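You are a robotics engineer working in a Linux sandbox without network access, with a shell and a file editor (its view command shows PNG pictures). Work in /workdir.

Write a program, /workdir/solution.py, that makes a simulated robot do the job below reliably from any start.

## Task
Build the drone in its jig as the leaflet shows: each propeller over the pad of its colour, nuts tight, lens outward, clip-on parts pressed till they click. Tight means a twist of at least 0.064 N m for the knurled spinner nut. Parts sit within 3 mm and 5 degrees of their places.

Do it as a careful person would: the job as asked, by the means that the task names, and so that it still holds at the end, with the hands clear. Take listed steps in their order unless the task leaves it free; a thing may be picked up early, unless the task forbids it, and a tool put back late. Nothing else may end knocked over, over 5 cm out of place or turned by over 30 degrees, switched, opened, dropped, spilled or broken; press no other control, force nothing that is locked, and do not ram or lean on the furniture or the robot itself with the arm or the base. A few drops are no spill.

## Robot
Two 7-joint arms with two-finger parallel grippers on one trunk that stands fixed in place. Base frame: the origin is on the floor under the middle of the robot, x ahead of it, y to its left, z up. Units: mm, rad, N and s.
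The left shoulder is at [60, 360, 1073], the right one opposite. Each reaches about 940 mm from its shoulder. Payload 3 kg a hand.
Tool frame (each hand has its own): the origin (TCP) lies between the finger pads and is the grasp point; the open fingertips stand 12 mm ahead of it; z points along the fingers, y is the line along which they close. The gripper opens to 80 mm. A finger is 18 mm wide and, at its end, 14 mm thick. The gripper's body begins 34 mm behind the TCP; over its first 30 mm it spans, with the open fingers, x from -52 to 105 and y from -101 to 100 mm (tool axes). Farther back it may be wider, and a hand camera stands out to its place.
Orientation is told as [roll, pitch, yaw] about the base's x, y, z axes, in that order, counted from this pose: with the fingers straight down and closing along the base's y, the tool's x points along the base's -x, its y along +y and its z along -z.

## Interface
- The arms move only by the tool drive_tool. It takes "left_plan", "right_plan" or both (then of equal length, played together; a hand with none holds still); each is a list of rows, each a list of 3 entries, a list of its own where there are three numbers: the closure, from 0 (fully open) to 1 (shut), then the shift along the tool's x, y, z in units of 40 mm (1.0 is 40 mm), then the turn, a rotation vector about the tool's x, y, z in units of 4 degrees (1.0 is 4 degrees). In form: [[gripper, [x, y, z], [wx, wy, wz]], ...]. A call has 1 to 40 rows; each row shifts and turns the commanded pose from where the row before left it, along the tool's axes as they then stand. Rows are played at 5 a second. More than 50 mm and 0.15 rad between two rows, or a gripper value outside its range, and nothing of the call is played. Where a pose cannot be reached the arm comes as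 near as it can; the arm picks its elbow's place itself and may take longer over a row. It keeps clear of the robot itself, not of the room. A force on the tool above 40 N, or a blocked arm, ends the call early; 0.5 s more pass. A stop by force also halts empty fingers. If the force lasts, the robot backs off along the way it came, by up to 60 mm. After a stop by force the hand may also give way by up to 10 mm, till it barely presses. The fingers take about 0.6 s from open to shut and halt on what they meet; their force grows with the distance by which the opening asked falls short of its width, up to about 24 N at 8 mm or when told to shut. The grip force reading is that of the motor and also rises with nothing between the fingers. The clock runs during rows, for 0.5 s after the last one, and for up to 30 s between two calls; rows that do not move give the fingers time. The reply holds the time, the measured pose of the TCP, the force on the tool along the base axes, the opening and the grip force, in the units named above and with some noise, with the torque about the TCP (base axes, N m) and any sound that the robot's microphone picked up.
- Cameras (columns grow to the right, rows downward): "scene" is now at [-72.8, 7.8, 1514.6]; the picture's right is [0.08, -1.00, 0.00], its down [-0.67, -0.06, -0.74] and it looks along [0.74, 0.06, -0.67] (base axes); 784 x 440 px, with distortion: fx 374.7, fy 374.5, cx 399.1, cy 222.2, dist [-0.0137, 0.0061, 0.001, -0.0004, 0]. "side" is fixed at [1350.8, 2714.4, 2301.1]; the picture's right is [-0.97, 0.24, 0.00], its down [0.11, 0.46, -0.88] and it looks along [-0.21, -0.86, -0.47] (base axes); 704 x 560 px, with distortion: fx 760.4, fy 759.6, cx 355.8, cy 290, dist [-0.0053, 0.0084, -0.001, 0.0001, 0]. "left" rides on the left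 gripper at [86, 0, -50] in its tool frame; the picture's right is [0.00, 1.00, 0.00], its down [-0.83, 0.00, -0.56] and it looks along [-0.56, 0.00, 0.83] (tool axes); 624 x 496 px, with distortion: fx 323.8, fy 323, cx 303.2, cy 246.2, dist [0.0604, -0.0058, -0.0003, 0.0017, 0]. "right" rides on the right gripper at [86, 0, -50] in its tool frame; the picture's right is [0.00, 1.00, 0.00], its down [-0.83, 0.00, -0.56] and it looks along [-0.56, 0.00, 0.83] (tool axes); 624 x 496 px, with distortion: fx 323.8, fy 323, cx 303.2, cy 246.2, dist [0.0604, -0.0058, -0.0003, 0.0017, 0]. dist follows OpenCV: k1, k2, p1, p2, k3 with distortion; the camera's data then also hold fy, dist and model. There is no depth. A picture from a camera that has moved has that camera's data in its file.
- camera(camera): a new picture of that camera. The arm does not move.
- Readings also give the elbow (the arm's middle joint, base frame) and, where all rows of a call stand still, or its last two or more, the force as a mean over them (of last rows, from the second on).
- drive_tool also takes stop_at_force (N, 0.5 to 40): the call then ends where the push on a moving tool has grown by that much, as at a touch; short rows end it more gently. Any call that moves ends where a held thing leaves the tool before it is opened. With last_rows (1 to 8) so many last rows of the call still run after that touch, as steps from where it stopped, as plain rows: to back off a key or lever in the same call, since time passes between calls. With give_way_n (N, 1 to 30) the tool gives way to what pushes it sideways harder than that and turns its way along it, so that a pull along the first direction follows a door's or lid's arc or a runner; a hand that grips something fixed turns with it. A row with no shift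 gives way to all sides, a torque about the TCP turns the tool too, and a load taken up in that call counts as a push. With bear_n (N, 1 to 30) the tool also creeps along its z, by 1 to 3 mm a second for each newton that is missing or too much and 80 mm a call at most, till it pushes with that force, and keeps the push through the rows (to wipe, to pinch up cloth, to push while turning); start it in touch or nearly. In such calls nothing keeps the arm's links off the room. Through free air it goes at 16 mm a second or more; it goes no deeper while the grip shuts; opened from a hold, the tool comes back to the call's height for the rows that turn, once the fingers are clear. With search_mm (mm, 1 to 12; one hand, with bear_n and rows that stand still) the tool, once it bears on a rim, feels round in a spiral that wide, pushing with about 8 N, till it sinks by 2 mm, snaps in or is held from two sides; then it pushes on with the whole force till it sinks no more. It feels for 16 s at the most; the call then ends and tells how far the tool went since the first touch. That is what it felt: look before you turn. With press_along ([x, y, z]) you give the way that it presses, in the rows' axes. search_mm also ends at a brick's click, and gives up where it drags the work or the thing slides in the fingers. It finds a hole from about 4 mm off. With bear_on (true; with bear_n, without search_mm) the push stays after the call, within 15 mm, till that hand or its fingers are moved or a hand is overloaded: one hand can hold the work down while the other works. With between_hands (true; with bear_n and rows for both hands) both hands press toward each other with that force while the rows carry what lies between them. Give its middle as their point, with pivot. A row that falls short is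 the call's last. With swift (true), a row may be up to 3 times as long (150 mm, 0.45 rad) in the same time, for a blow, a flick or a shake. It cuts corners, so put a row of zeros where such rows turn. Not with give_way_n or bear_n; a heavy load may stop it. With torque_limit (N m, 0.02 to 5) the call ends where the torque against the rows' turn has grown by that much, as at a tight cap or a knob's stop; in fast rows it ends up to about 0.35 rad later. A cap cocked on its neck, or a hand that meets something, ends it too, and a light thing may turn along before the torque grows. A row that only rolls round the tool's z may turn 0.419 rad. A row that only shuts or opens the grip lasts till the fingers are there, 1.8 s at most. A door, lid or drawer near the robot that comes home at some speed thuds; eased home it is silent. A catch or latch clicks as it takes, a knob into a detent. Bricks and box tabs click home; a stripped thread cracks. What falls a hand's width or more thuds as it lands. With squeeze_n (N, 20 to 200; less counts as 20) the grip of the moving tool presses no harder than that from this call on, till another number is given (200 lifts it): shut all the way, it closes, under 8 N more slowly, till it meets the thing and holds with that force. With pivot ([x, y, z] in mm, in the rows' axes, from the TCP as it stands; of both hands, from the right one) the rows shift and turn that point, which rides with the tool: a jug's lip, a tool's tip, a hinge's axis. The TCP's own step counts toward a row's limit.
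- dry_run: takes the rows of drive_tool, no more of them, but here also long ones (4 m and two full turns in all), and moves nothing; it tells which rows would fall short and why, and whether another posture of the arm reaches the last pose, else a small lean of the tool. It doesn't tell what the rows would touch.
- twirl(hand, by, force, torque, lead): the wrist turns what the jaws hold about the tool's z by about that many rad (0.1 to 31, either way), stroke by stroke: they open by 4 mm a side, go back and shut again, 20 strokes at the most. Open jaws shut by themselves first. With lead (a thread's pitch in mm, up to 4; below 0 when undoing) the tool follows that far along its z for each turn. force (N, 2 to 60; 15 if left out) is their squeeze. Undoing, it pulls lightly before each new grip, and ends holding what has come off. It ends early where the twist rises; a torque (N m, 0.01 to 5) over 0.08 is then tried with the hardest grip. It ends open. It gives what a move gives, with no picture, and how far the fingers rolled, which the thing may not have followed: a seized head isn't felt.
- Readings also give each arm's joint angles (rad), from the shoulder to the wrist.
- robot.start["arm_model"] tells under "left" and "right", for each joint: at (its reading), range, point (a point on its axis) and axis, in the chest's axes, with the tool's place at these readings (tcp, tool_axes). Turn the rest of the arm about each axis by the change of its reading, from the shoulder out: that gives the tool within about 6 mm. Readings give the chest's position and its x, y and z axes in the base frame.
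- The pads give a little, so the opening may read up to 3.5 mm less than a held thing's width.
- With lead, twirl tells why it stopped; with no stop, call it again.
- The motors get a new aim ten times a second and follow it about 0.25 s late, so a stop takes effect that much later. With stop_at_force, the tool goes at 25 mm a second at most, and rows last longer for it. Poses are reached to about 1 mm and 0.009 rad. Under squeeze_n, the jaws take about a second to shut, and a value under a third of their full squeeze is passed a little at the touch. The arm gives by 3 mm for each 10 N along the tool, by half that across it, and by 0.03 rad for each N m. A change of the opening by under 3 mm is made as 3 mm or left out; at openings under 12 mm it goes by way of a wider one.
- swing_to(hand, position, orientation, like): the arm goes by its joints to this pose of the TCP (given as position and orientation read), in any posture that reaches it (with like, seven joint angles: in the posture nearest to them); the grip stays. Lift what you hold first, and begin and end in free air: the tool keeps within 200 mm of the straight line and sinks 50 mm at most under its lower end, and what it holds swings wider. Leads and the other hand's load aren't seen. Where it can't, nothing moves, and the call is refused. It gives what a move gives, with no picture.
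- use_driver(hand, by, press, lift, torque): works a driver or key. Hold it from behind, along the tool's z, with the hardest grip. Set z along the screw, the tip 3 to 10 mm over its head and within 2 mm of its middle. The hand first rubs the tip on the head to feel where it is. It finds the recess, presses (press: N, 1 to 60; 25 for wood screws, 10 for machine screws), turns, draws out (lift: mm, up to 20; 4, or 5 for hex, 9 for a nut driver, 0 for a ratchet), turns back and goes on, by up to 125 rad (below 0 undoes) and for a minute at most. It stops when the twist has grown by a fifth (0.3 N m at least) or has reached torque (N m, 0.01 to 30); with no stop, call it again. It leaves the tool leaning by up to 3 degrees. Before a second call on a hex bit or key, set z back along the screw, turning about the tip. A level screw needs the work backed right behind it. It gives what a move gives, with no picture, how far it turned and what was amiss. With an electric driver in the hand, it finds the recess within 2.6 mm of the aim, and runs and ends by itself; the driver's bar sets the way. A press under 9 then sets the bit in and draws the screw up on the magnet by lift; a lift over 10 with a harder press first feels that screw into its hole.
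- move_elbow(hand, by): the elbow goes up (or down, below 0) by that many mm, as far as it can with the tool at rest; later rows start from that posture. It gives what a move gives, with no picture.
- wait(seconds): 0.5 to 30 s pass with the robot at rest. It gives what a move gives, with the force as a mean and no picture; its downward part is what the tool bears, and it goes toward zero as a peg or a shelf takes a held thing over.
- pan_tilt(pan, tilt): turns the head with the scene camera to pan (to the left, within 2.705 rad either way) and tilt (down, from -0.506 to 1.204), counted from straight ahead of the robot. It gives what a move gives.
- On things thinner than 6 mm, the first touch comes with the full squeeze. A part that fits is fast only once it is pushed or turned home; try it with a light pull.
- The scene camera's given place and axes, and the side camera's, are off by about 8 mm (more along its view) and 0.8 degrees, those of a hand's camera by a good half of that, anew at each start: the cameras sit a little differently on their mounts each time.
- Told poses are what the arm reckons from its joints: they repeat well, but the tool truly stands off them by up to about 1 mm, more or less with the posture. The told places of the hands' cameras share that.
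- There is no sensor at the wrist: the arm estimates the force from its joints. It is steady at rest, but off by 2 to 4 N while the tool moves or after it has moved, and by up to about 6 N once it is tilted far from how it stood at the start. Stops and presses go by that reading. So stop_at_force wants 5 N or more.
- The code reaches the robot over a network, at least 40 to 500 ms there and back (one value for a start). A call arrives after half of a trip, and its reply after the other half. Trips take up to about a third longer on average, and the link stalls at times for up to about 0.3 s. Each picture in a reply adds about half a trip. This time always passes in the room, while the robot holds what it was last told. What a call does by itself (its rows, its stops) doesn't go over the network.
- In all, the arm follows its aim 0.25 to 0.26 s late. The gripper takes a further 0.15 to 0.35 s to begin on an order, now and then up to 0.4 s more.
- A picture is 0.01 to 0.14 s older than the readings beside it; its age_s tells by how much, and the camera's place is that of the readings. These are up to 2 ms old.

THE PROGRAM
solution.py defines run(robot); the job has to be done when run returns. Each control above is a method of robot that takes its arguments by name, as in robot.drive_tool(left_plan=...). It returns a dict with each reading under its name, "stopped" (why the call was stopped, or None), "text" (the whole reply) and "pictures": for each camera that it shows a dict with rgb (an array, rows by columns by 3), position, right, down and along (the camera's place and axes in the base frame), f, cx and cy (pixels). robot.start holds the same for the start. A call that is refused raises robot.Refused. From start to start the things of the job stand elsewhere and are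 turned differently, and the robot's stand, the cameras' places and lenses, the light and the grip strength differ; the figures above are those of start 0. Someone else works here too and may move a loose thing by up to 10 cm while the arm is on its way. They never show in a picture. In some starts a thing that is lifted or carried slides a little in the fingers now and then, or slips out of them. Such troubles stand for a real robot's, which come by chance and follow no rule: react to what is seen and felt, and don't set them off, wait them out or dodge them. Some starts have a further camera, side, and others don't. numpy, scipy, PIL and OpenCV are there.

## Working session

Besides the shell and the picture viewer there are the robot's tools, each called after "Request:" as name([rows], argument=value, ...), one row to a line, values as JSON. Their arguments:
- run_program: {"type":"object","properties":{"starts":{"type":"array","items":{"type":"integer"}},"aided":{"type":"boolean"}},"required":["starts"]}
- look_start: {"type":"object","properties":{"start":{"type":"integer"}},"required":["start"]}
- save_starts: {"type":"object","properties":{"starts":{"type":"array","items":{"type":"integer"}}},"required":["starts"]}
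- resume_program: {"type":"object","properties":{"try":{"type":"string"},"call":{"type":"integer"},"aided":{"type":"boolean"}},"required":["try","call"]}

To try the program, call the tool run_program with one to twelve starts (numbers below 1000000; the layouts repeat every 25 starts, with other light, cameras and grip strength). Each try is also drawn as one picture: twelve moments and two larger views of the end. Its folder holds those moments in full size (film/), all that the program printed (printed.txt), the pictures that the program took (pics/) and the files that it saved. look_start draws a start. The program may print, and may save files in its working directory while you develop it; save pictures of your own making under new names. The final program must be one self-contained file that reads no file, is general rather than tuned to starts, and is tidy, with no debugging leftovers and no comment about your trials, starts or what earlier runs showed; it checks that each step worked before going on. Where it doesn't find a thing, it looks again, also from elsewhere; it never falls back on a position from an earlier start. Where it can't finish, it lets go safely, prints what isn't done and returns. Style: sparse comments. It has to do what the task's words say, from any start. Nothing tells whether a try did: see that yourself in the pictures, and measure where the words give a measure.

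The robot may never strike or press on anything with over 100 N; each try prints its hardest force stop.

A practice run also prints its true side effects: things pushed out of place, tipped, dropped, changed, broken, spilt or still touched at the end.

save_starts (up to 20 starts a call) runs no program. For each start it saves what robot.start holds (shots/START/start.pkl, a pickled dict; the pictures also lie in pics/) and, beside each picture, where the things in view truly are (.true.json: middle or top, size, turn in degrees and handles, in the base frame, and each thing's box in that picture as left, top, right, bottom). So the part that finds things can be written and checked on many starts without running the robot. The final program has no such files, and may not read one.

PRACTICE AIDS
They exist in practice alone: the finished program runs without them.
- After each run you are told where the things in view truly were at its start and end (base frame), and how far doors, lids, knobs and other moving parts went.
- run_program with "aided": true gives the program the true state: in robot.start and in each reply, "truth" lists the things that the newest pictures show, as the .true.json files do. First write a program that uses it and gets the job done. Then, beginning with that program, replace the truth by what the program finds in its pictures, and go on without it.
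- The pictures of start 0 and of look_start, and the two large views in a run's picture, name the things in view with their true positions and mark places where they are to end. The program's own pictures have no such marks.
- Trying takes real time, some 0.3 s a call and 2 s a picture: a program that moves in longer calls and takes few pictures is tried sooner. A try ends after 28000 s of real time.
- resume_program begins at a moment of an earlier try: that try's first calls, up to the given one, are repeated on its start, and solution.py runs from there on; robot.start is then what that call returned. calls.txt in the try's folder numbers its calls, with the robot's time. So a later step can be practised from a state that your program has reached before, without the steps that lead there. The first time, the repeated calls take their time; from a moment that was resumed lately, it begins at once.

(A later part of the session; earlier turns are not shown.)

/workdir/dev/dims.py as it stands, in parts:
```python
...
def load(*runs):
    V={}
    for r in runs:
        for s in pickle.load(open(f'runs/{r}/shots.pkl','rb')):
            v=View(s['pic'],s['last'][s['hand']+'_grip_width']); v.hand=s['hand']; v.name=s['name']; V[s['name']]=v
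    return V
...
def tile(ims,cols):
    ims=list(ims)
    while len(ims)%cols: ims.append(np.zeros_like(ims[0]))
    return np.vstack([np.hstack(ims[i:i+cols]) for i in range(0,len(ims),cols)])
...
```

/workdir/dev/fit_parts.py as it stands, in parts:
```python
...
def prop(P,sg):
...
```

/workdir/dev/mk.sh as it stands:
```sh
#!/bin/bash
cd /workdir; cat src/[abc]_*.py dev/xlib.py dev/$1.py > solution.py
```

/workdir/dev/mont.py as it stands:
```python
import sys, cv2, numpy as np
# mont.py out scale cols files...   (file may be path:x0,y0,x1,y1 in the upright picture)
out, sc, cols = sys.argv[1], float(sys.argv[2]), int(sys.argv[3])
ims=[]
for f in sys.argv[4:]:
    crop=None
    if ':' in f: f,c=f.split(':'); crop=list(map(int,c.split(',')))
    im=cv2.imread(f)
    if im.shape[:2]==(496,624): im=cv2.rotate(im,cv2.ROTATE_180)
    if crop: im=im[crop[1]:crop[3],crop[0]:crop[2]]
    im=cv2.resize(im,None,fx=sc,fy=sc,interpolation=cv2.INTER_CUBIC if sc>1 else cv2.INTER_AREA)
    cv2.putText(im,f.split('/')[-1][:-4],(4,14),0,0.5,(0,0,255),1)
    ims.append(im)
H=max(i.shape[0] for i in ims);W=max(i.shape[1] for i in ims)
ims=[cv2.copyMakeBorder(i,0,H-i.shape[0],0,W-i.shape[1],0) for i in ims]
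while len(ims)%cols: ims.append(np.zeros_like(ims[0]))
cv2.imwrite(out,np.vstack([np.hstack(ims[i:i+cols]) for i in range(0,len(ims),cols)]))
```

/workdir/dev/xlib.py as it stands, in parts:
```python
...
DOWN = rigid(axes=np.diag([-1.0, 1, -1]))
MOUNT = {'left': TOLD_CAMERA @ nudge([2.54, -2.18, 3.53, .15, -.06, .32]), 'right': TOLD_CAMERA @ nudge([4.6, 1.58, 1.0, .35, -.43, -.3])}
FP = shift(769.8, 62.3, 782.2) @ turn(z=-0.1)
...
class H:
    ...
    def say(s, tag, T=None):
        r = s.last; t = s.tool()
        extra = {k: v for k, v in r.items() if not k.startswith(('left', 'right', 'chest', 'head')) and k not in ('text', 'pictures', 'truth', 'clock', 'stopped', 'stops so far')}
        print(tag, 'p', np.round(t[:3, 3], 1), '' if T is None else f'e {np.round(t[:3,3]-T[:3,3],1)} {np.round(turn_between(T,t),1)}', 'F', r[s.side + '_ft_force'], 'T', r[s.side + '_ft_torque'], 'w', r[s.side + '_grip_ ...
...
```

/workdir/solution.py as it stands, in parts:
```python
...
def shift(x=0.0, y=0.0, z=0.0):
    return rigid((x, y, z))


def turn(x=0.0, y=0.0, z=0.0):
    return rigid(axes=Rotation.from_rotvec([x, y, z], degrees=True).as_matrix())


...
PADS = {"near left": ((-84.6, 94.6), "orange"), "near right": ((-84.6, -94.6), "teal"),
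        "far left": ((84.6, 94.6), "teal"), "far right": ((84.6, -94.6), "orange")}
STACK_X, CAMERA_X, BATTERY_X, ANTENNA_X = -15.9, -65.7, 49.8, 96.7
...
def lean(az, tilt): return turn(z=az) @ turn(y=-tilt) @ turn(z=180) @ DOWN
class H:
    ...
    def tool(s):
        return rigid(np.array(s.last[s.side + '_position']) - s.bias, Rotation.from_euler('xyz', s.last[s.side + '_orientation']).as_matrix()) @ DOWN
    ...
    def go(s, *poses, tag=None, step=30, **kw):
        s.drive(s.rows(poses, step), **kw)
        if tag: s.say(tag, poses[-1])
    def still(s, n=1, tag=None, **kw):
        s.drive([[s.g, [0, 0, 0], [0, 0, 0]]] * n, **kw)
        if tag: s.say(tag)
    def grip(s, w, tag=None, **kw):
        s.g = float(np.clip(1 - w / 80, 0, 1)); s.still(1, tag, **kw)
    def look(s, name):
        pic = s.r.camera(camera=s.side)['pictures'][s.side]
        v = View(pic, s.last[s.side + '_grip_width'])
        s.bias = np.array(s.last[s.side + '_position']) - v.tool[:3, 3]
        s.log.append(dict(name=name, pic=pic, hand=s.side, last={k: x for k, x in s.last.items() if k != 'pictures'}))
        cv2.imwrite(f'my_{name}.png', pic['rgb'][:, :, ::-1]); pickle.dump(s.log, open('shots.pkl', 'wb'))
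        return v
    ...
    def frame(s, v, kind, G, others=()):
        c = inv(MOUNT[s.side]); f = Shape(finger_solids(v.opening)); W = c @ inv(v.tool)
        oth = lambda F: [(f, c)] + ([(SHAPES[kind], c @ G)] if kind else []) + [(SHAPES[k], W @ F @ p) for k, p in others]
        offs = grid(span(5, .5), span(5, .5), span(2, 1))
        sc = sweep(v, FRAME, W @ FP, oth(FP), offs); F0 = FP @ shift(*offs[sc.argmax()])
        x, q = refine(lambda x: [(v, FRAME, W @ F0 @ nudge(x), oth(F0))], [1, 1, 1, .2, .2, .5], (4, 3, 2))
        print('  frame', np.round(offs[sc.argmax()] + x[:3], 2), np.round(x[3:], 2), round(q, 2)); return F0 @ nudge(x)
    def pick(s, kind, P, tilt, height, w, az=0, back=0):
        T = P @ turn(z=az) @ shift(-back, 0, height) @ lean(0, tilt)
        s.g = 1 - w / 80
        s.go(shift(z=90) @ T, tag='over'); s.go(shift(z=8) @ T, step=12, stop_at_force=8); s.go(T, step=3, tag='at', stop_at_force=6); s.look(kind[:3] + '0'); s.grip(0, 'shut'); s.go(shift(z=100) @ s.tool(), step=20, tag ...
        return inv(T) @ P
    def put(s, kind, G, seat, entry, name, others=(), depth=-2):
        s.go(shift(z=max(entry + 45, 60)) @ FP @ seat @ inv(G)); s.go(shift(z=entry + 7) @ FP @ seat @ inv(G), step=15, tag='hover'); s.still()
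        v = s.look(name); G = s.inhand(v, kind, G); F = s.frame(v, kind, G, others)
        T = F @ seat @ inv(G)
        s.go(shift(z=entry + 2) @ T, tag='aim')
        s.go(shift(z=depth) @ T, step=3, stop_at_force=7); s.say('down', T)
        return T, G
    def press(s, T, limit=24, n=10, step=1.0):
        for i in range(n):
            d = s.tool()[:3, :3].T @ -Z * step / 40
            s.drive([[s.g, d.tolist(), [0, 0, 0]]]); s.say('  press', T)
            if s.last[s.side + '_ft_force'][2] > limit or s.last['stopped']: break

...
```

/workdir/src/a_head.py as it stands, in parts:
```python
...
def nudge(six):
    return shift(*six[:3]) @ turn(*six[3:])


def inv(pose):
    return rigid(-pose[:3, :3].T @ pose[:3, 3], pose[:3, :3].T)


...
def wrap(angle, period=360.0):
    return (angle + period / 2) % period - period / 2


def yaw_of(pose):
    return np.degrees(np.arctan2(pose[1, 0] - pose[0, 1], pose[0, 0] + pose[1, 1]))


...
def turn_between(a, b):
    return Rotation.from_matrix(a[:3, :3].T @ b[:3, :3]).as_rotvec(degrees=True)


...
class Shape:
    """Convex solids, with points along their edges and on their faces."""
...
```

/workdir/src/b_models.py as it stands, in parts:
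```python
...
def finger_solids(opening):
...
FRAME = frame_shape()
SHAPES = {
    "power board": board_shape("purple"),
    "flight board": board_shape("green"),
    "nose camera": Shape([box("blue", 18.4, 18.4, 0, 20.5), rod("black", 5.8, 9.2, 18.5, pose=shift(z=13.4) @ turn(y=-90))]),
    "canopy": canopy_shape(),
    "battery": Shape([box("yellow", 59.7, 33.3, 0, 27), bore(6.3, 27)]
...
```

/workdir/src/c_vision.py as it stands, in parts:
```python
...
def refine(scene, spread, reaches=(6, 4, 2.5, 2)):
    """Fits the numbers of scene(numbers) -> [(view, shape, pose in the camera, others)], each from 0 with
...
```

View /workdir/v/m.png

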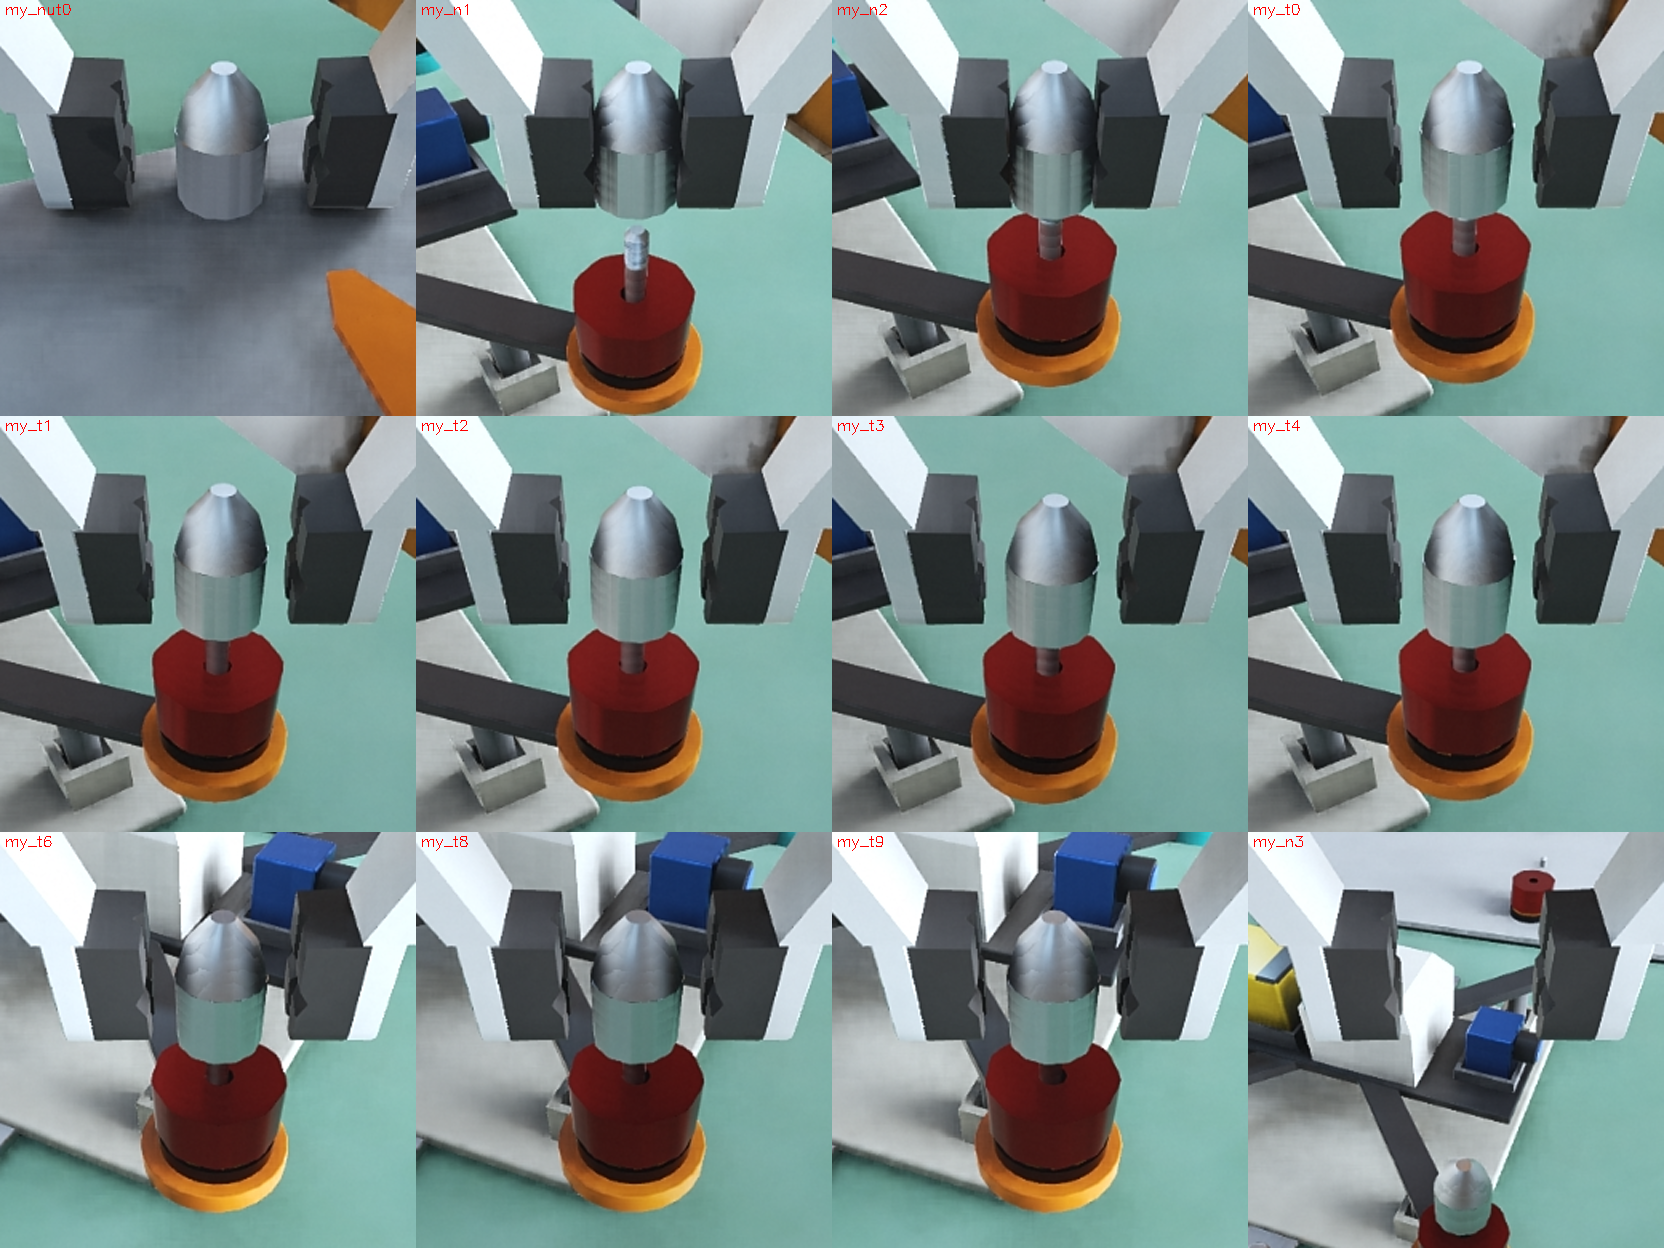

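```bash
cd /workdir
python3 - <<'EOF'
exec(open('/workdir/solution.py').read())
def W(T,side=-1):
    z=T[:3,2]; d=T[:3,3]-207*z-np.array([60,360*side,1073]); a=d@z; b=np.linalg.norm(d-a*z); return np.hypot(a,b-88)
print([ (t,round(W(shift(866.5,62,782+66)@lean(27,t)))) for t in range(30,70,5)])
for side,P,a0 in ((1,(854,-32),-26),(-1,(854,-32),22),(1,(854,157),-14)):
  for t in (15,20,25,30,35,40,45,50):
    print(side,P,t,[round(W(shift(*P,826)@lean(a0+d,t),side)) for d in (0,20,30,40,50,60,70)])
EOF
cat > dev/ex10.py <<'EOF'
def run(robot):
    log = []; R = H(robot, 'right', log); L = H(robot, 'left', log); R.g = 1 - 44 / 80
    R.still(); R.look('s')
    d = robot.dry_run(right_plan=[[0, [0, 0, 0], [0, 0, 3]]]); print(d)
    d = robot.dry_run(right_plan=[[0, [0, 0, 0], [0, 0, 3]], [0, [12, 0, 0], [0, 0, 0]]]); print(d)
    d = robot.dry_run(right_plan=[[0, [0, 0, 0], [0, 0, -20]], [0, [0, 0, 0], [0, 0, 20]]]); print(d)
    done = [('nose camera', shift(CAMERA_X)), ('canopy', shift(STACK_X)), ('battery', shift(BATTERY_X))]
    pad = lambda n, z=0.2: shift(*PADS[n][0], z)
    done += [('motor', pad(n)) for n in ('near left', 'near right', 'far right')]
    def part(A, kind, P, tilt, height, w, seat, entry, name, az0, az1, n=14):
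        G = A.pick(kind, shift(*P) @ turn(z=az0), tilt, height, w)
        T, G = A.put(kind, G, seat @ turn(z=az1), entry, name + '1', done, depth=0)
        for i in range(n):
            A.press(T, limit=99, n=1, step=2)
            if A.last.get('heard') or A.last['right_ft_force'][2] > 27: break
            if i % 4 == 3: A.look(name + f'p{i}')
        v = A.look(name + '2'); A.grip(w, 'open'); A.go(shift(z=70) @ A.tool()); v = A.look(name + '3'); A.frame(v, None, None, done)
        done.append((kind, seat))
    R.go(shift(780, -250, 930) @ lean(7, 30))
    part(R, 'puck', (768, -265, 748.2), 14, 15, 44, shift(STACK_X, 0, 33), 6, 'u', 7, 30)
    R.go(shift(780, -200, 940) @ lean(7, 30))
    part(R, 'antenna', (887.3, -257.3, 748.2), 47, 64, 34, shift(ANTENNA_X), 8, 'a', 7, 27)
    R.go(shift(600, -400, 980) @ lean(-5, 10))
EOF
dev/mk.sh ex10
```

```text
[(30, 736), (35, 727), (40, 720), (45, 716), (50, 713), (55, 713), (60, 715), (65, 719)]
1 (854, -32) 15 [750, 753, 757, 762, 768, 775, 783]
1 (854, -32) 20 [737, 740, 745, 751, 759, 768, 779]
1 (854, -32) 25 [725, 729, 734, 742, 751, 762, 775]
1 (854, -32) 30 [715, 719, 725, 733, 744, 757, 772]
1 (854, -32) 35 [706, 711, 717, 726, 738, 753, 770]
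1 (854, -32) 40 [700, 705, 711, 720, 733, 749, 769]
1 (854, -32) 45 [696, 700, 706, 715, 729, 747, 768]
1 (854, -32) 50 [694, 697, 702, 711, 726, 745, 767]
-1 (854, -32) 15 [724, 727, 730, 735, 741, 748, 756]
-1 (854, -32) 20 [710, 714, 718, 724, 732, 741, 752]
-1 (854, -32) 25 [699, 703, 708, 715, 724, 735, 748]
-1 (854, -32) 30 [688, 693, 698, 707, 717, 730, 745]
-1 (854, -32) 35 [680, 685, 691, 699, 711, 726, 743]
-1 (854, -32) 40 [674, 678, 684, 693, 706, 722, 741]
-1 (854, -32) 45 [671, 674, 679, 689, 702, 719, 740]
-1 (854, -32) 50 [669, 671, 676, 685, 699, 717, 740]
1 (854, 157) 15 [685, 687, 691, 696, 702, 709, 717]
1 (854, 157) 20 [671, 675, 679, 686, 694, 703, 713]
1 (854, 157) 25 [659, 664, 669, 676, 686, 697, 710]
1 (854, 157) 30 [650, 654, 660, 668, 679, 692, 707]
1 (854, 157) 35 [642, 646, 652, 661, 673, 688, 705]
1 (854, 157) 40 [636, 640, 646, 655, 668, 685, 704]
1 (854, 157) 45 [632, 636, 641, 651, 665, 682, 703]
1 (854, 157) 50 [631, 633, 638, 647, 662, 680, 703]
```

Request:
resume_program(try="009_start0", call=215)

```text
start 0: the program ran to its end; ended at 319 s after 65 calls; force stops 0; side effects: none; picture: runs/012_start0/film.png
truly, at the start (base frame, mm): motor middle [672.0, -139.0, 757.0], turned -83.0 degrees; propeller middle [626.0, 395.0, 760.0], turned -98.0 degrees; motor middle [680.0, -204.0, 757.0], turned -83.0 degrees; propeller middle [696.0, 386.0, 760.0], turned -98.0 degrees; motor middle [737.0, -132.0, 757.0], turned -83.0 degrees; propeller middle [765.0, 376.0, 760.0], turned -98.0 degrees; motor middle [745.0, -196.0, 757.0], turned -83.0 degrees; propeller middle [834.0, 367.0, 760.0], turned -98.0 degrees; power board middle [811.0, -123.0, 752.0], turned -83.0 degrees; flight board middle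 [820.0, -197.0, 752.0], turned -83.0 degrees; knurled spinner nut middle [613.0, 294.0, 758.0], turned -98.0 degrees; knurled spinner nut middle [682.0, 285.0, 758.0], turned -98.0 degrees; knurled spinner nut middle [751.0, 275.0, 758.0], turned -98.0 degrees; knurled spinner nut middle [821.0, 266.0, 758.0], turned -98.0 degrees; nose camera middle [689.0, -273.0, 758.0], turned -83.0 degrees; canopy middle [896.0, -116.0, 767.0], turned -83.0 degrees
truly, at the end (base frame, mm): motor middle [686.0, -33.0, 791.0], turned -74.0 degrees; propeller middle [626.0, 395.0, 760.0], turned -98.0 degrees; motor middle [686.0, 157.0, 791.0], turned -57.0 degrees; propeller middle [696.0, 386.0, 760.0], turned -98.0 degrees; motor middle [737.0, -132.0, 757.0], turned -83.0 degrees; propeller middle [765.0, 376.0, 760.0], turned -98.0 degrees; motor middle [855.0, -34.0, 791.0], turned -78.0 degrees; propeller middle [834.0, 367.0, 760.0], turned -98.0 degrees; knurled spinner nut middle [613.0, 294.0, 758.0], turned -98.0 degrees; knurled spinner nut middle [682.0, 285.0, 758.0], turned -98.0 degrees; knurled spinner nut middle [751.0, 275.0, 758.0], turned -98.0 degrees; knurled spinner nut middle [821.0, 266.0, 758.0], turned -98.0 degrees; nose camera middle [700.0, 62.0, 793.0], turned -90.0 degrees; canopy middle [755.0, 62.0, 802.0], turned -90.0 degrees; flight battery middle [821.0, 62.0, 796.0], turned -90.0 degrees; tail aerial middle [868.0, 62.0, 816.0], turned -66.0 degrees
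 -2.412  
hover p [866.2  62.1 862.4] e [-0.3 -0.1  1.2] [ 0.2 -0.   0.2] F [-3.4, 1.5, -0.6] T [0.05, -0.26, -0.63] w 15.0 23.9 q7 -2.775  
  inhand [-0.07 -0.33  0.06 -0.37 -0.3  -0.  ] 0.59
  frame [-0.03  0.52  0.44] [-0.05  0.03 -0.18] 0.91
aim p [867.   63.2 856.9] e [0.1 0.7 0.3] [ 0.1  0.3 -0.2] F [-5.2, 1.7, -0.5] T [0.1, -0.37, -0.69] w 15.0 24.0 q7 -2.798  
down p [867.5  61.8 847.8] e [ 0.6 -0.7  1.2] [-0.1 -0.1  0.4] F [-3.5, 0.7, 4.3] T [-0.09, 0.07, -0.64] w 15.0 24.1 q7 -2.815  
  press p [867.8  61.8 847.5] e [ 0.9 -0.7  0.9] [-0.1 -0.1  0.4] F [-4.1, 0.5, 6.8] T [0.05, 0.33, -0.61] w 15.0 23.7 q7 -2.826  
  press p [867.7  61.7 847.5] e [ 0.8 -0.8  0.9] [-0.1  0.2  0.4] F [-2.2, 1.0, 8.3] T [0.14, 0.19, -0.55] w 15.0 23.9 q7 -2.819  
  press p [868.3  61.4 847.1] e [ 1.4 -1.1  0.5] [-0.1  0.2  0.5] F [-1.9, 0.9, 10.1] T [0.13, 0.15, -0.57] w 15.0 24.1 q7 -2.827  
  press p [869.   61.6 845.7] e [ 2.1 -0.9 -0.9] [-0.1  0.5  0.3] F [-2.3, 1.1, 11.2] T [0.3, -0.04, -0.51] w 15.0 23.9 q7 -2.843  
  press p [868.4  61.9 844.1] e [ 1.5 -0.6 -2.4] [-0.3  0.7  0.3] F [-1.0, 1.0, 11.4] T [0.36, -0.13, -0.5] w 15.0 23.8 q7 -2.848  
  press p [868.9  61.8 843.7] e [ 2.  -0.7 -2.8] [-0.2  0.6  0.4] F [-2.2, 1.1, 12.8] T [0.43, -0.11, -0.56] w 15.0 23.3 q7 -2.876  
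  press p [869.2  61.8 843.4] e [ 2.3 -0.7 -3.1] [-0.2  0.7  0.4] F [-1.9, 1.5, 15.2] T [0.34, -0.17, -0.62] w 15.0 24.3 q7 -2.876  
  press p [869.3  62.  843.2] e [ 2.4 -0.5 -3.3] [-0.3  0.7  0.3] F [-2.4, -0.4, 18.7] T [0.17, -0.15, -0.57] w 15.0 23.9 q7 -2.916  
  press p [869.5  61.7 842.8] e [ 2.6 -0.8 -3.7] [-0.2  0.7  0.4] F [-2.9, 1.2, 19.5] T [0.2, -0.13, -0.62] w 15.0 23.8 q7 -2.927  
  press p [869.8  61.9 842.6] e [ 2.9 -0.6 -3.9] [-0.1  0.9  0.3] F [-2.2, -0.1, 20.9] T [0.1, 0.08, -0.41] w 15.0 23.8 q7 -3.011  
  press p [869.7  62.  842.4] e [ 2.8 -0.5 -4.1] [-0.1  1.4  0.2] F [-0.4, -0.7, 23.3] T [0.1, -0.17, -0.53] w 15.0 24.2 q7 -3.056  
  press p [869.9  62.3 841.7] e [ 3.  -0.2 -4.8] [-0.3  1.3  0.3] F [-2.6, -1.3, 25.8] T [-0.17, -0.21, -0.63] w 15.0 23.7 q7 -3.077  
  press p [869.2  62.2 842.1] e [ 2.3 -0.3 -4.4] [-0.2  1.4  0.2] F [-0.5, -1.0, 26.2] T [0.04, -0.22, -0.54] w 15.0 24.6 q7 -3.082  
  press p [868.5  62.  841.1] e [ 1.6 -0.5 -5.4] [-0.2  1.4  0.2] F [0.5, -0.9, 27.5] T [0.22, -0.36, -0.39] w 15.1 23.9 q7 -3.084  
open p [869.   62.7 845.2]  F [-3.7, 0.3, 0.9] T [0.03, -0.08, -0.63] w 34.1 0.1 q7 -3.082  
  frame [0.03 0.38 0.46] [-0.03 -0.01 -0.12] 0.77
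```

```bash
cd /workdir && head -3 runs/012_start0/printed.txt | cut -c1-1500; tail -n +4 runs/012_start0/printed.txt | sed "s/stopped in row.*/STOP/" | cut -c1-190; cd runs/012_start0; ls my_*; python3 ../../dev/mont.py ../../v/m.png 0.8 4 my_{puc0,u1,u2,u3,ant0,a1,a2,a3}.png; tail -3 calls.txt
```

```text
{'stopped': None, 'text': 'every row is in reach', 'every row is in reach': '', 'pictures': {}}
{'stopped': None, 'text': 'right hand would fall short: row 2 (row 2: the arm is stretched; short by 384.0 mm and 0.0 rad; no clear posture reaches the last pose from here)', 'right hand would fall short': 'row 2 (row 2: the arm is stretched; short by 384.0 mm and 0.0 rad; no clear posture reaches the last pose from here)', 'pictures': {}}
{'stopped': None, 'text': 'right hand would fall short: row 1, 2 (row 1: joint 7 at its end (1 is at the shoulder); short by 0.0 mm and 0.646 rad; another posture of the arm reaches the last pose)', 'right hand would fall short': 'row 1, 2 (row 1: joint 7 at its end (1 is at the shoulder); short by 0.0 mm and 0.646 rad; another posture of the arm reaches the last pose)', 'pictures': {}}
over p [ 768.2 -265.2  852.7] e [ 0.2 -0.2 -0.5] [-0.3 -0.3 -0. ] F [-0.1, -0.8, 0.6] T [0.01, -0.08, -0.17] w 43.9 0.0 q7 -2.777  
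at p [ 768.8 -265.2  763.3] e [ 0.8 -0.2  0.1] [0.1 0.2 0.2] F [-0.3, 0.2, -1.6] T [-0.02, -0.03, -0.26] w 43.9 0.0 q7 -2.724  
shut p [ 768.4 -264.8  762.9]  F [-0.6, -0.2, -0.6] T [-0.11, 0.14, -0.32] w 25.2 24.4 q7 -2.73  
up p [ 767.8 -264.5  862.9] e [-0.6  0.3  0. ] [-0.1 -0.1  0. ] F [-0.2, -0.7, -1.1] T [0.12, -0.16, -0.33] w 25.2 24.4 q7 -2.784  
hover p [753.7  63.2 844.1] e [-0.2  0.9  0.9] [ 0.3 -0.4 -0.3] F [-0.5, 1.3, 1.3] T [-0.08, 0.13, -0.31] w 25.2 24.3 q7 -2.854  
  inhand [-0.49 -0.1   0.13  0.01  0.1   0.01] 0.67
  frame [ 0.06  0.67 -0.36] [ 0.04  0.08 -0.08] 0.79
aim p [754.3  63.2 837.6] e [-0.1 -0.1 -0.1] [-0.  -0.1 -0.1] F [-1.4, 1.7, 0.1] T [-0.17, 0.06, -0.36] w 25.2 24.1 q7 -2.84  
down p [754.3  62.9 830.9] e [-0.1 -0.4  1.2] [0.3 0.2 0.6] F [-0.7, 0.3, 2.1] T [-0.05, -0.2, -0.34] w 25.2 23.7 q7 -2.831  
  press p [754.4  63.1 830.8] e [-0.  -0.2  1.1] [0.2 0.3 0.6] F [-1.3, 0.3, 4.9] T [-0.05, -0.17, -0.33] w 25.2 24.4 q7 -2.833  
  press p [754.8  63.5 830.8] e [0.4 0.2 1.1] [0.2 0.3 0.6] F [-1.9, -0.5, 7.7] T [-0.05, -0.15, -0.35] w 25.2 23.8 q7 -2.833  
  press p [754.9  63.5 830.8] e [0.5 0.2 1.1] [0.2 0.3 0.6] F [-4.5, -1.9, 11.4] T [-0.08, -0.14, -0.36] w 25.2 24.2 q7 -2.833  
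  press p [754.9  63.5 830.7] e [0.5 0.2 1. ] [0.3 0.6 0.6] F [-1.9, -0.1, 13.2] T [0.03, -0.14, -0.34] w 25.2 24.2 q7 -2.831  
  press p [754.9  63.4 831.2] e [0.6 0.1 1.5] [0.3 0.6 0.6] F [-3.2, -1.3, 16.4] T [0.04, -0.11, -0.36] w 25.2 23.7 q7 -2.829  
  press p [755.   63.4 831. ] e [0.7 0.1 1.3] [0.3 0.6 0.6] F [-4.9, -2.0, 19.4] T [0.02, -0.13, -0.35] w 25.2 23.6 q7 -2.829  
  press p [755.2  63.6 830. ] e [0.9 0.3 0.3] [0.3 0.7 0.6] F [-4.6, -1.5, 20.0] T [-0.12, -0.19, -0.39] w 25.4 23.7 q7 -2.829  {'heard': 'snap'}
open p [754.5  63.4 828.6]  F [0.4, 0.8, -0.8] T [-0.14, -0.03, -0.25] w 44.3 0.3 q7 -2.827  
  frame [-0.28  0.45 -0.05] [ 0.01  0.04 -0.07] 0.81
over p [ 887.3 -258.   901.8] e [ 0.  -0.7 -0.4] [ 0.3 -0.   0. ] F [-3.1, 0.3, -1.3] T [0.16, -0.06, -0.52] w 34.3 0.0 q7 -2.426  
at p [ 887.6 -256.5  812.4] e [0.3 0.8 0.2] [-0.1 -0.  -0. ] F [-3.4, -0.1, 0.9] T [0.28, 0.07, -0.55] w 34.3 0.0 q7 -2.306  
shut p [ 887.3 -256.3  812.4]  F [-3.2, 0.1, 1.0] T [0.28, 0.06, -0.54] w 15.0 23.6 q7 -2.306  
up p [ 886.9 -256.4  912.5] e [-0.4 -0.1  0.1] [ 0.1 -0.  -0. ] F [-3.5, 0.0, -1.4] T [-0.01, -0.19, -0.64] w 15.0 24.7 q7 -2.412  
hover p [866.2  62.1 862.4] e [-0.3 -0.1  1.2] [ 0.2 -0.   0.2] F [-3.4, 1.5, -0.6] T [0.05, -0.26, -0.63] w 15.0 23.9 q7 -2.775  
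  inhand [-0.07 -0.33  0.06 -0.37 -0.3  -0.  ] 0.59
  frame [-0.03  0.52  0.44] [-0.05  0.03 -0.18] 0.91
aim p [867.   63.2 856.9] e [0.1 0.7 0.3] [ 0.1  0.3 -0.2] F [-5.2, 1.7, -0.5] T [0.1, -0.37, -0.69] w 15.0 24.0 q7 -2.798  
down p [867.5  61.8 847.8] e [ 0.6 -0.7  1.2] [-0.1 -0.1  0.4] F [-3.5, 0.7, 4.3] T [-0.09, 0.07, -0.64] w 15.0 24.1 q7 -2.815  
  press p [867.8  61.8 847.5] e [ 0.9 -0.7  0.9] [-0.1 -0.1  0.4] F [-4.1, 0.5, 6.8] T [0.05, 0.33, -0.61] w 15.0 23.7 q7 -2.826  
  press p [867.7  61.7 847.5] e [ 0.8 -0.8  0.9] [-0.1  0.2  0.4] F [-2.2, 1.0, 8.3] T [0.14, 0.19, -0.55] w 15.0 23.9 q7 -2.819  
  press p [868.3  61.4 847.1] e [ 1.4 -1.1  0.5] [-0.1  0.2  0.5] F [-1.9, 0.9, 10.1] T [0.13, 0.15, -0.57] w 15.0 24.1 q7 -2.827  
  press p [869.   61.6 845.7] e [ 2.1 -0.9 -0.9] [-0.1  0.5  0.3] F [-2.3, 1.1, 11.2] T [0.3, -0.04, -0.51] w 15.0 23.9 q7 -2.843  
  press p [868.4  61.9 844.1] e [ 1.5 -0.6 -2.4] [-0.3  0.7  0.3] F [-1.0, 1.0, 11.4] T [0.36, -0.13, -0.5] w 15.0 23.8 q7 -2.848  
  press p [868.9  61.8 843.7] e [ 2.  -0.7 -2.8] [-0.2  0.6  0.4] F [-2.2, 1.1, 12.8] T [0.43, -0.11, -0.56] w 15.0 23.3 q7 -2.876  
  press p [869.2  61.8 843.4] e [ 2.3 -0.7 -3.1] [-0.2  0.7  0.4] F [-1.9, 1.5, 15.2] T [0.34, -0.17, -0.62] w 15.0 24.3 q7 -2.876  
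  press p [869.3  62.  843.2] e [ 2.4 -0.5 -3.3] [-0.3  0.7  0.3] F [-2.4, -0.4, 18.7] T [0.17, -0.15, -0.57] w 15.0 23.9 q7 -2.916  
  press p [869.5  61.7 842.8] e [ 2.6 -0.8 -3.7] [-0.2  0.7  0.4] F [-2.9, 1.2, 19.5] T [0.2, -0.13, -0.62] w 15.0 23.8 q7 -2.927  
  press p [869.8  61.9 842.6] e [ 2.9 -0.6 -3.9] [-0.1  0.9  0.3] F [-2.2, -0.1, 20.9] T [0.1, 0.08, -0.41] w 15.0 23.8 q7 -3.011  
  press p [869.7  62.  842.4] e [ 2.8 -0.5 -4.1] [-0.1  1.4  0.2] F [-0.4, -0.7, 23.3] T [0.1, -0.17, -0.53] w 15.0 24.2 q7 -3.056  
  press p [869.9  62.3 841.7] e [ 3.  -0.2 -4.8] [-0.3  1.3  0.3] F [-2.6, -1.3, 25.8] T [-0.17, -0.21, -0.63] w 15.0 23.7 q7 -3.077  
  press p [869.2  62.2 842.1] e [ 2.3 -0.3 -4.4] [-0.2  1.4  0.2] F [-0.5, -1.0, 26.2] T [0.04, -0.22, -0.54] w 15.0 24.6 q7 -3.082  
  press p [868.5  62.  841.1] e [ 1.6 -0.5 -5.4] [-0.2  1.4  0.2] F [0.5, -0.9, 27.5] T [0.22, -0.36, -0.39] w 15.1 23.9 q7 -3.084  
open p [869.   62.7 845.2]  F [-3.7, 0.3, 0.9] T [0.03, -0.08, -0.63] w 34.1 0.1 q7 -3.082  
  frame [0.03 0.38 0.46] [-0.03 -0.01 -0.12] 0.77
my_a1.png
my_a2.png
my_a3.png
my_ant0.png
my_ap11.png
my_ap3.png
my_ap7.png
my_puc0.png
my_s.png
my_u1.png
my_u2.png
my_u3.png
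my_up3.png
278 317.4 s drive_tool
279 317.5 s camera
280 318.5 s drive_tool
```

View /workdir/v/m.png

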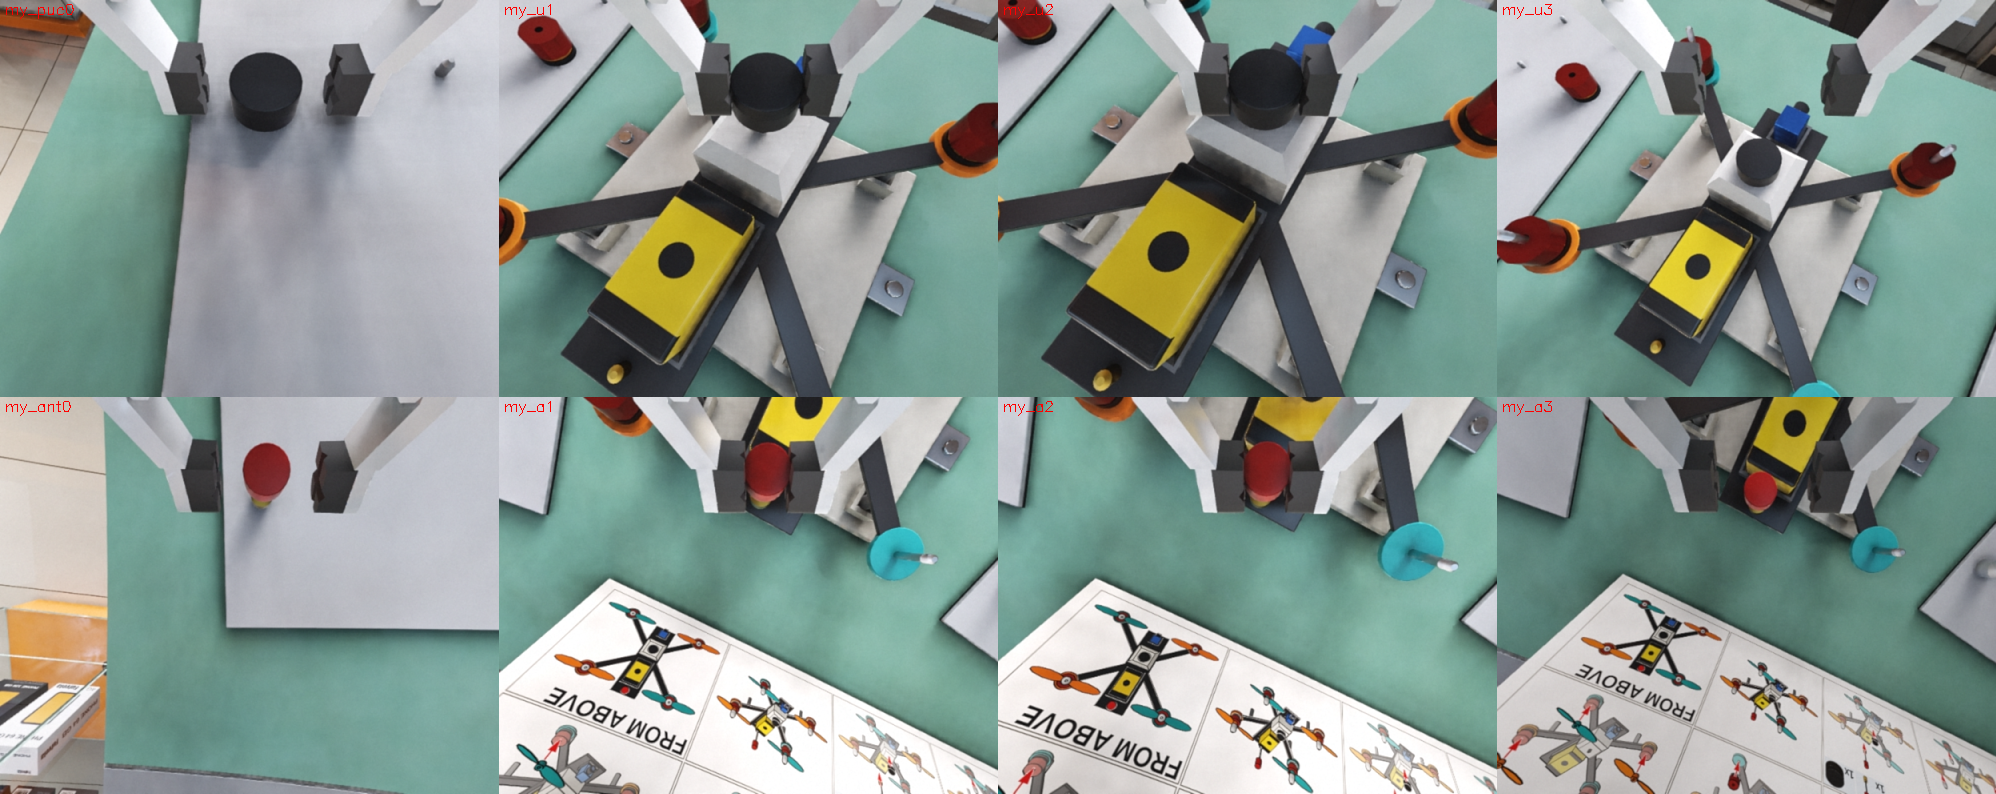

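```bash
cd /workdir
cat > dev/t7.py <<'EOF'
exec(open('dev/dims.py').read()); exec(open('src/b_models.py').read()); exec(open('dev/xlib.py').read())
V=load('012_start0'); ims=[]; F0=FP
for n in ('a1','ap3','ap7','ap11','a2','a3'):
    v=V[n]; c=inv(MOUNT['right']); W=c@inv(v.tool); f=Shape(finger_solids(v.opening))
    oth=lambda F:[(f,c),(SHAPES['battery'],W@F@shift(BATTERY_X)),(SHAPES['antenna'],W@F@shift(ANTENNA_X))]
    if n=='a3':F0=FP
    x,q=refine(lambda x:[(v,FRAME,W@F0@nudge(x),oth(F0)),(v,SHAPES['battery'],W@F0@nudge(x)@shift(BATTERY_X),oth(F0)[::2])],[2,2,2,2,2,1],(10,8,5,3,2))
    F0=F0@nudge(x); print(n,np.round(F0[:3,3]-FP[:3,3],2),np.round(turn_between(FP,F0),2),q)
    ims.append(cv2.rotate(v.rgb[230:,130:480,::-1],cv2.ROTATE_180))
cv2.imwrite('v/m.png',cv2.resize(tile(ims,3),None,fx=1.8,fy=1.8,interpolation=cv2.INTER_CUBIC))
EOF
python3 dev/t7.py
```

```text
a1 [-0.03  0.55  0.44] [-0.22  0.02 -0.15] 0.7333333333333333
ap3 [1.71 0.35 3.67] [-0.12  3.34 -0.11] 0.8092909535452323
ap7 [2.88 0.4  6.06] [-0.17  5.79 -0.11] 0.7738693467336684
ap11 [3.16 0.58 7.08] [-0.18  6.64 -0.09] 0.6930232558139535
a2 [3.11 0.48 6.98] [-0.23  6.41 -0.08] 0.6442953020134228
a3 [0.08 0.39 1.03] [-0.22  0.38 -0.07] 0.8036649214659686
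```

View /workdir/v/m.png

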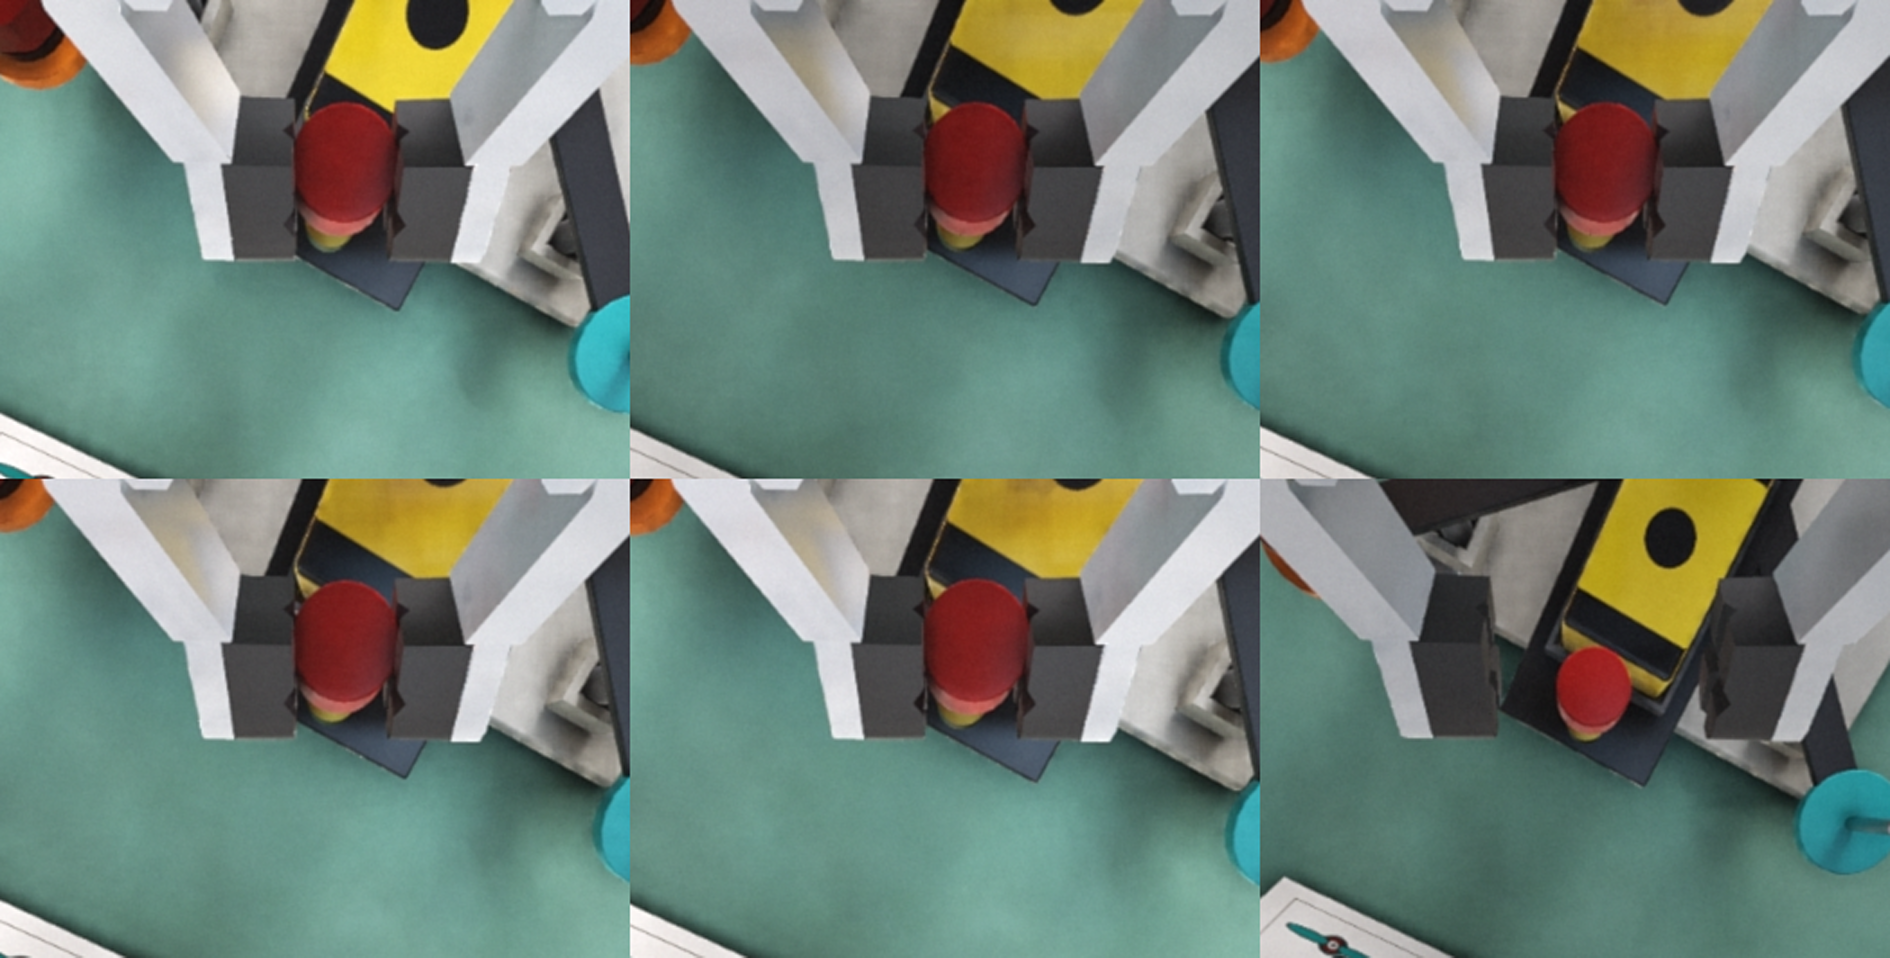

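```bash
cd /workdir
cat > dev/ex11.py <<'EOF'
def cone(A, centre, degrees, dz, step=8):
    n = int(np.ceil(abs(degrees) / step)); T = A.tool(); out = []
    for i in range(1, n + 1):
        out.append(shift(*centre) @ shift(z=dz * i / n) @ turn(z=degrees * i / n) @ shift(*-centre) @ T)
    return out
def run(robot):
    log = []; R = H(robot, 'right', log); L = H(robot, 'left', log); R.g = 1
    R.still(); R.look('s'); L.last = R.last; L.look('s')
    done = [('nose camera', shift(CAMERA_X)), ('canopy', shift(STACK_X)), ('battery', shift(BATTERY_X))]
    pad = lambda n, z=0.2: shift(*PADS[n][0], z)
    done += [('motor', pad(n)) for n in ('near left', 'near right', 'far right')]
    Hd = FP @ pad('near right', 36.2 + 12) @ lean(-90, 0) @ shift(y=5)
    R.go(shift(z=60) @ FP @ pad('near right', 48) @ lean(0, 0), shift(z=60) @ Hd); R.go(shift(z=4) @ Hd, step=12, tag='hold'); R.look('h')
    A = shift(600, 300, 960); L.last = R.last; L.g = 1 - 34 / 80
    L.go(A @ turn(z=-90) @ DOWN, A @ lean(-5, 10), tag='flip')
    T = FP @ shift(ANTENNA_X, 0, 65.5) @ lean(-20, 30)
    L.go(shift(z=50) @ T, tag='over'); v = L.look('l0'); F = L.frame(v, None, None, done)
    T = F @ shift(ANTENNA_X, 0, 65.5) @ lean(-20, 30)
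    L.go(T, step=5, tag='at', stop_at_force=8); L.grip(0, 'shut')
    R.last = L.last
    R.still(10, 'bear', bear_n=5, bear_on=True)
    L.last = R.last
    for i in range(14):
        L.press(T, limit=99, n=1, step=2); print('   R', L.last['right_position'], L.last['right_ft_force'])
        if L.last.get('heard') or L.last['left_ft_force'][2] > 27: break
    L.look('l1'); L.grip(34, 'open'); L.go(shift(z=60) @ L.tool()); L.look('l2')
    R.last = L.last; R.go(shift(z=60) @ R.tool(), shift(560, -420, 980) @ lean(-20, 0)); L.last = R.last
    # nut torque curve, own strokes
    L.go(shift(640, 280, 930) @ lean(40, 0))
    G = L.pick('nut', shift(612.8, 294, 748.2) @ turn(z=30), 0, 15, 32)
    T, G = L.put('nut', G, pad('near left', 28.5) @ turn(z=150), 8, 'n1', done, depth=0)
    roll = [[0, 0, 0.06 / 40], [0, 0, 5]]
    total = 0
    for i in range(16):
        a = L.tool(); t0 = L.last['clock']
        L.last = robot.drive_tool(left_plan=[[1] + [[0, 0, 0.04 / 40], [0, 0, 5]]] * 9, torque_limit=0.075)
        d = wrap(yaw_of(a @ inv(L.tool())) - 100) + 100; total += d
        L.say(f'stroke {d:.0f} {total:.0f}')
        if L.last['stopped']: break
        g = 1 - 24 / 80
        L.last = robot.drive_tool(left_plan=[[g, [0, 0, 0], [0, 0, 0]]] + [[g, [0, 0, 0], [0, 0, -5]]] * 9 + [[1, [0, 0, 0], [0, 0, 0]]])
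        print('   t', L.last['clock'] - t0, L.last['left_grip_width'], L.last['left_grasp_force'])
    for tq in (0.075, 0.075, 0.1, 0.13, 0.17, 0.22):
        a = L.tool()
        L.last = robot.twirl(hand='left', by=1.5, force=24, torque=tq); L.say(f'twirl {tq} {yaw_of(a @ inv(L.tool())):.1f}')
EOF
dev/mk.sh ex11
```

```text
(no output)
```

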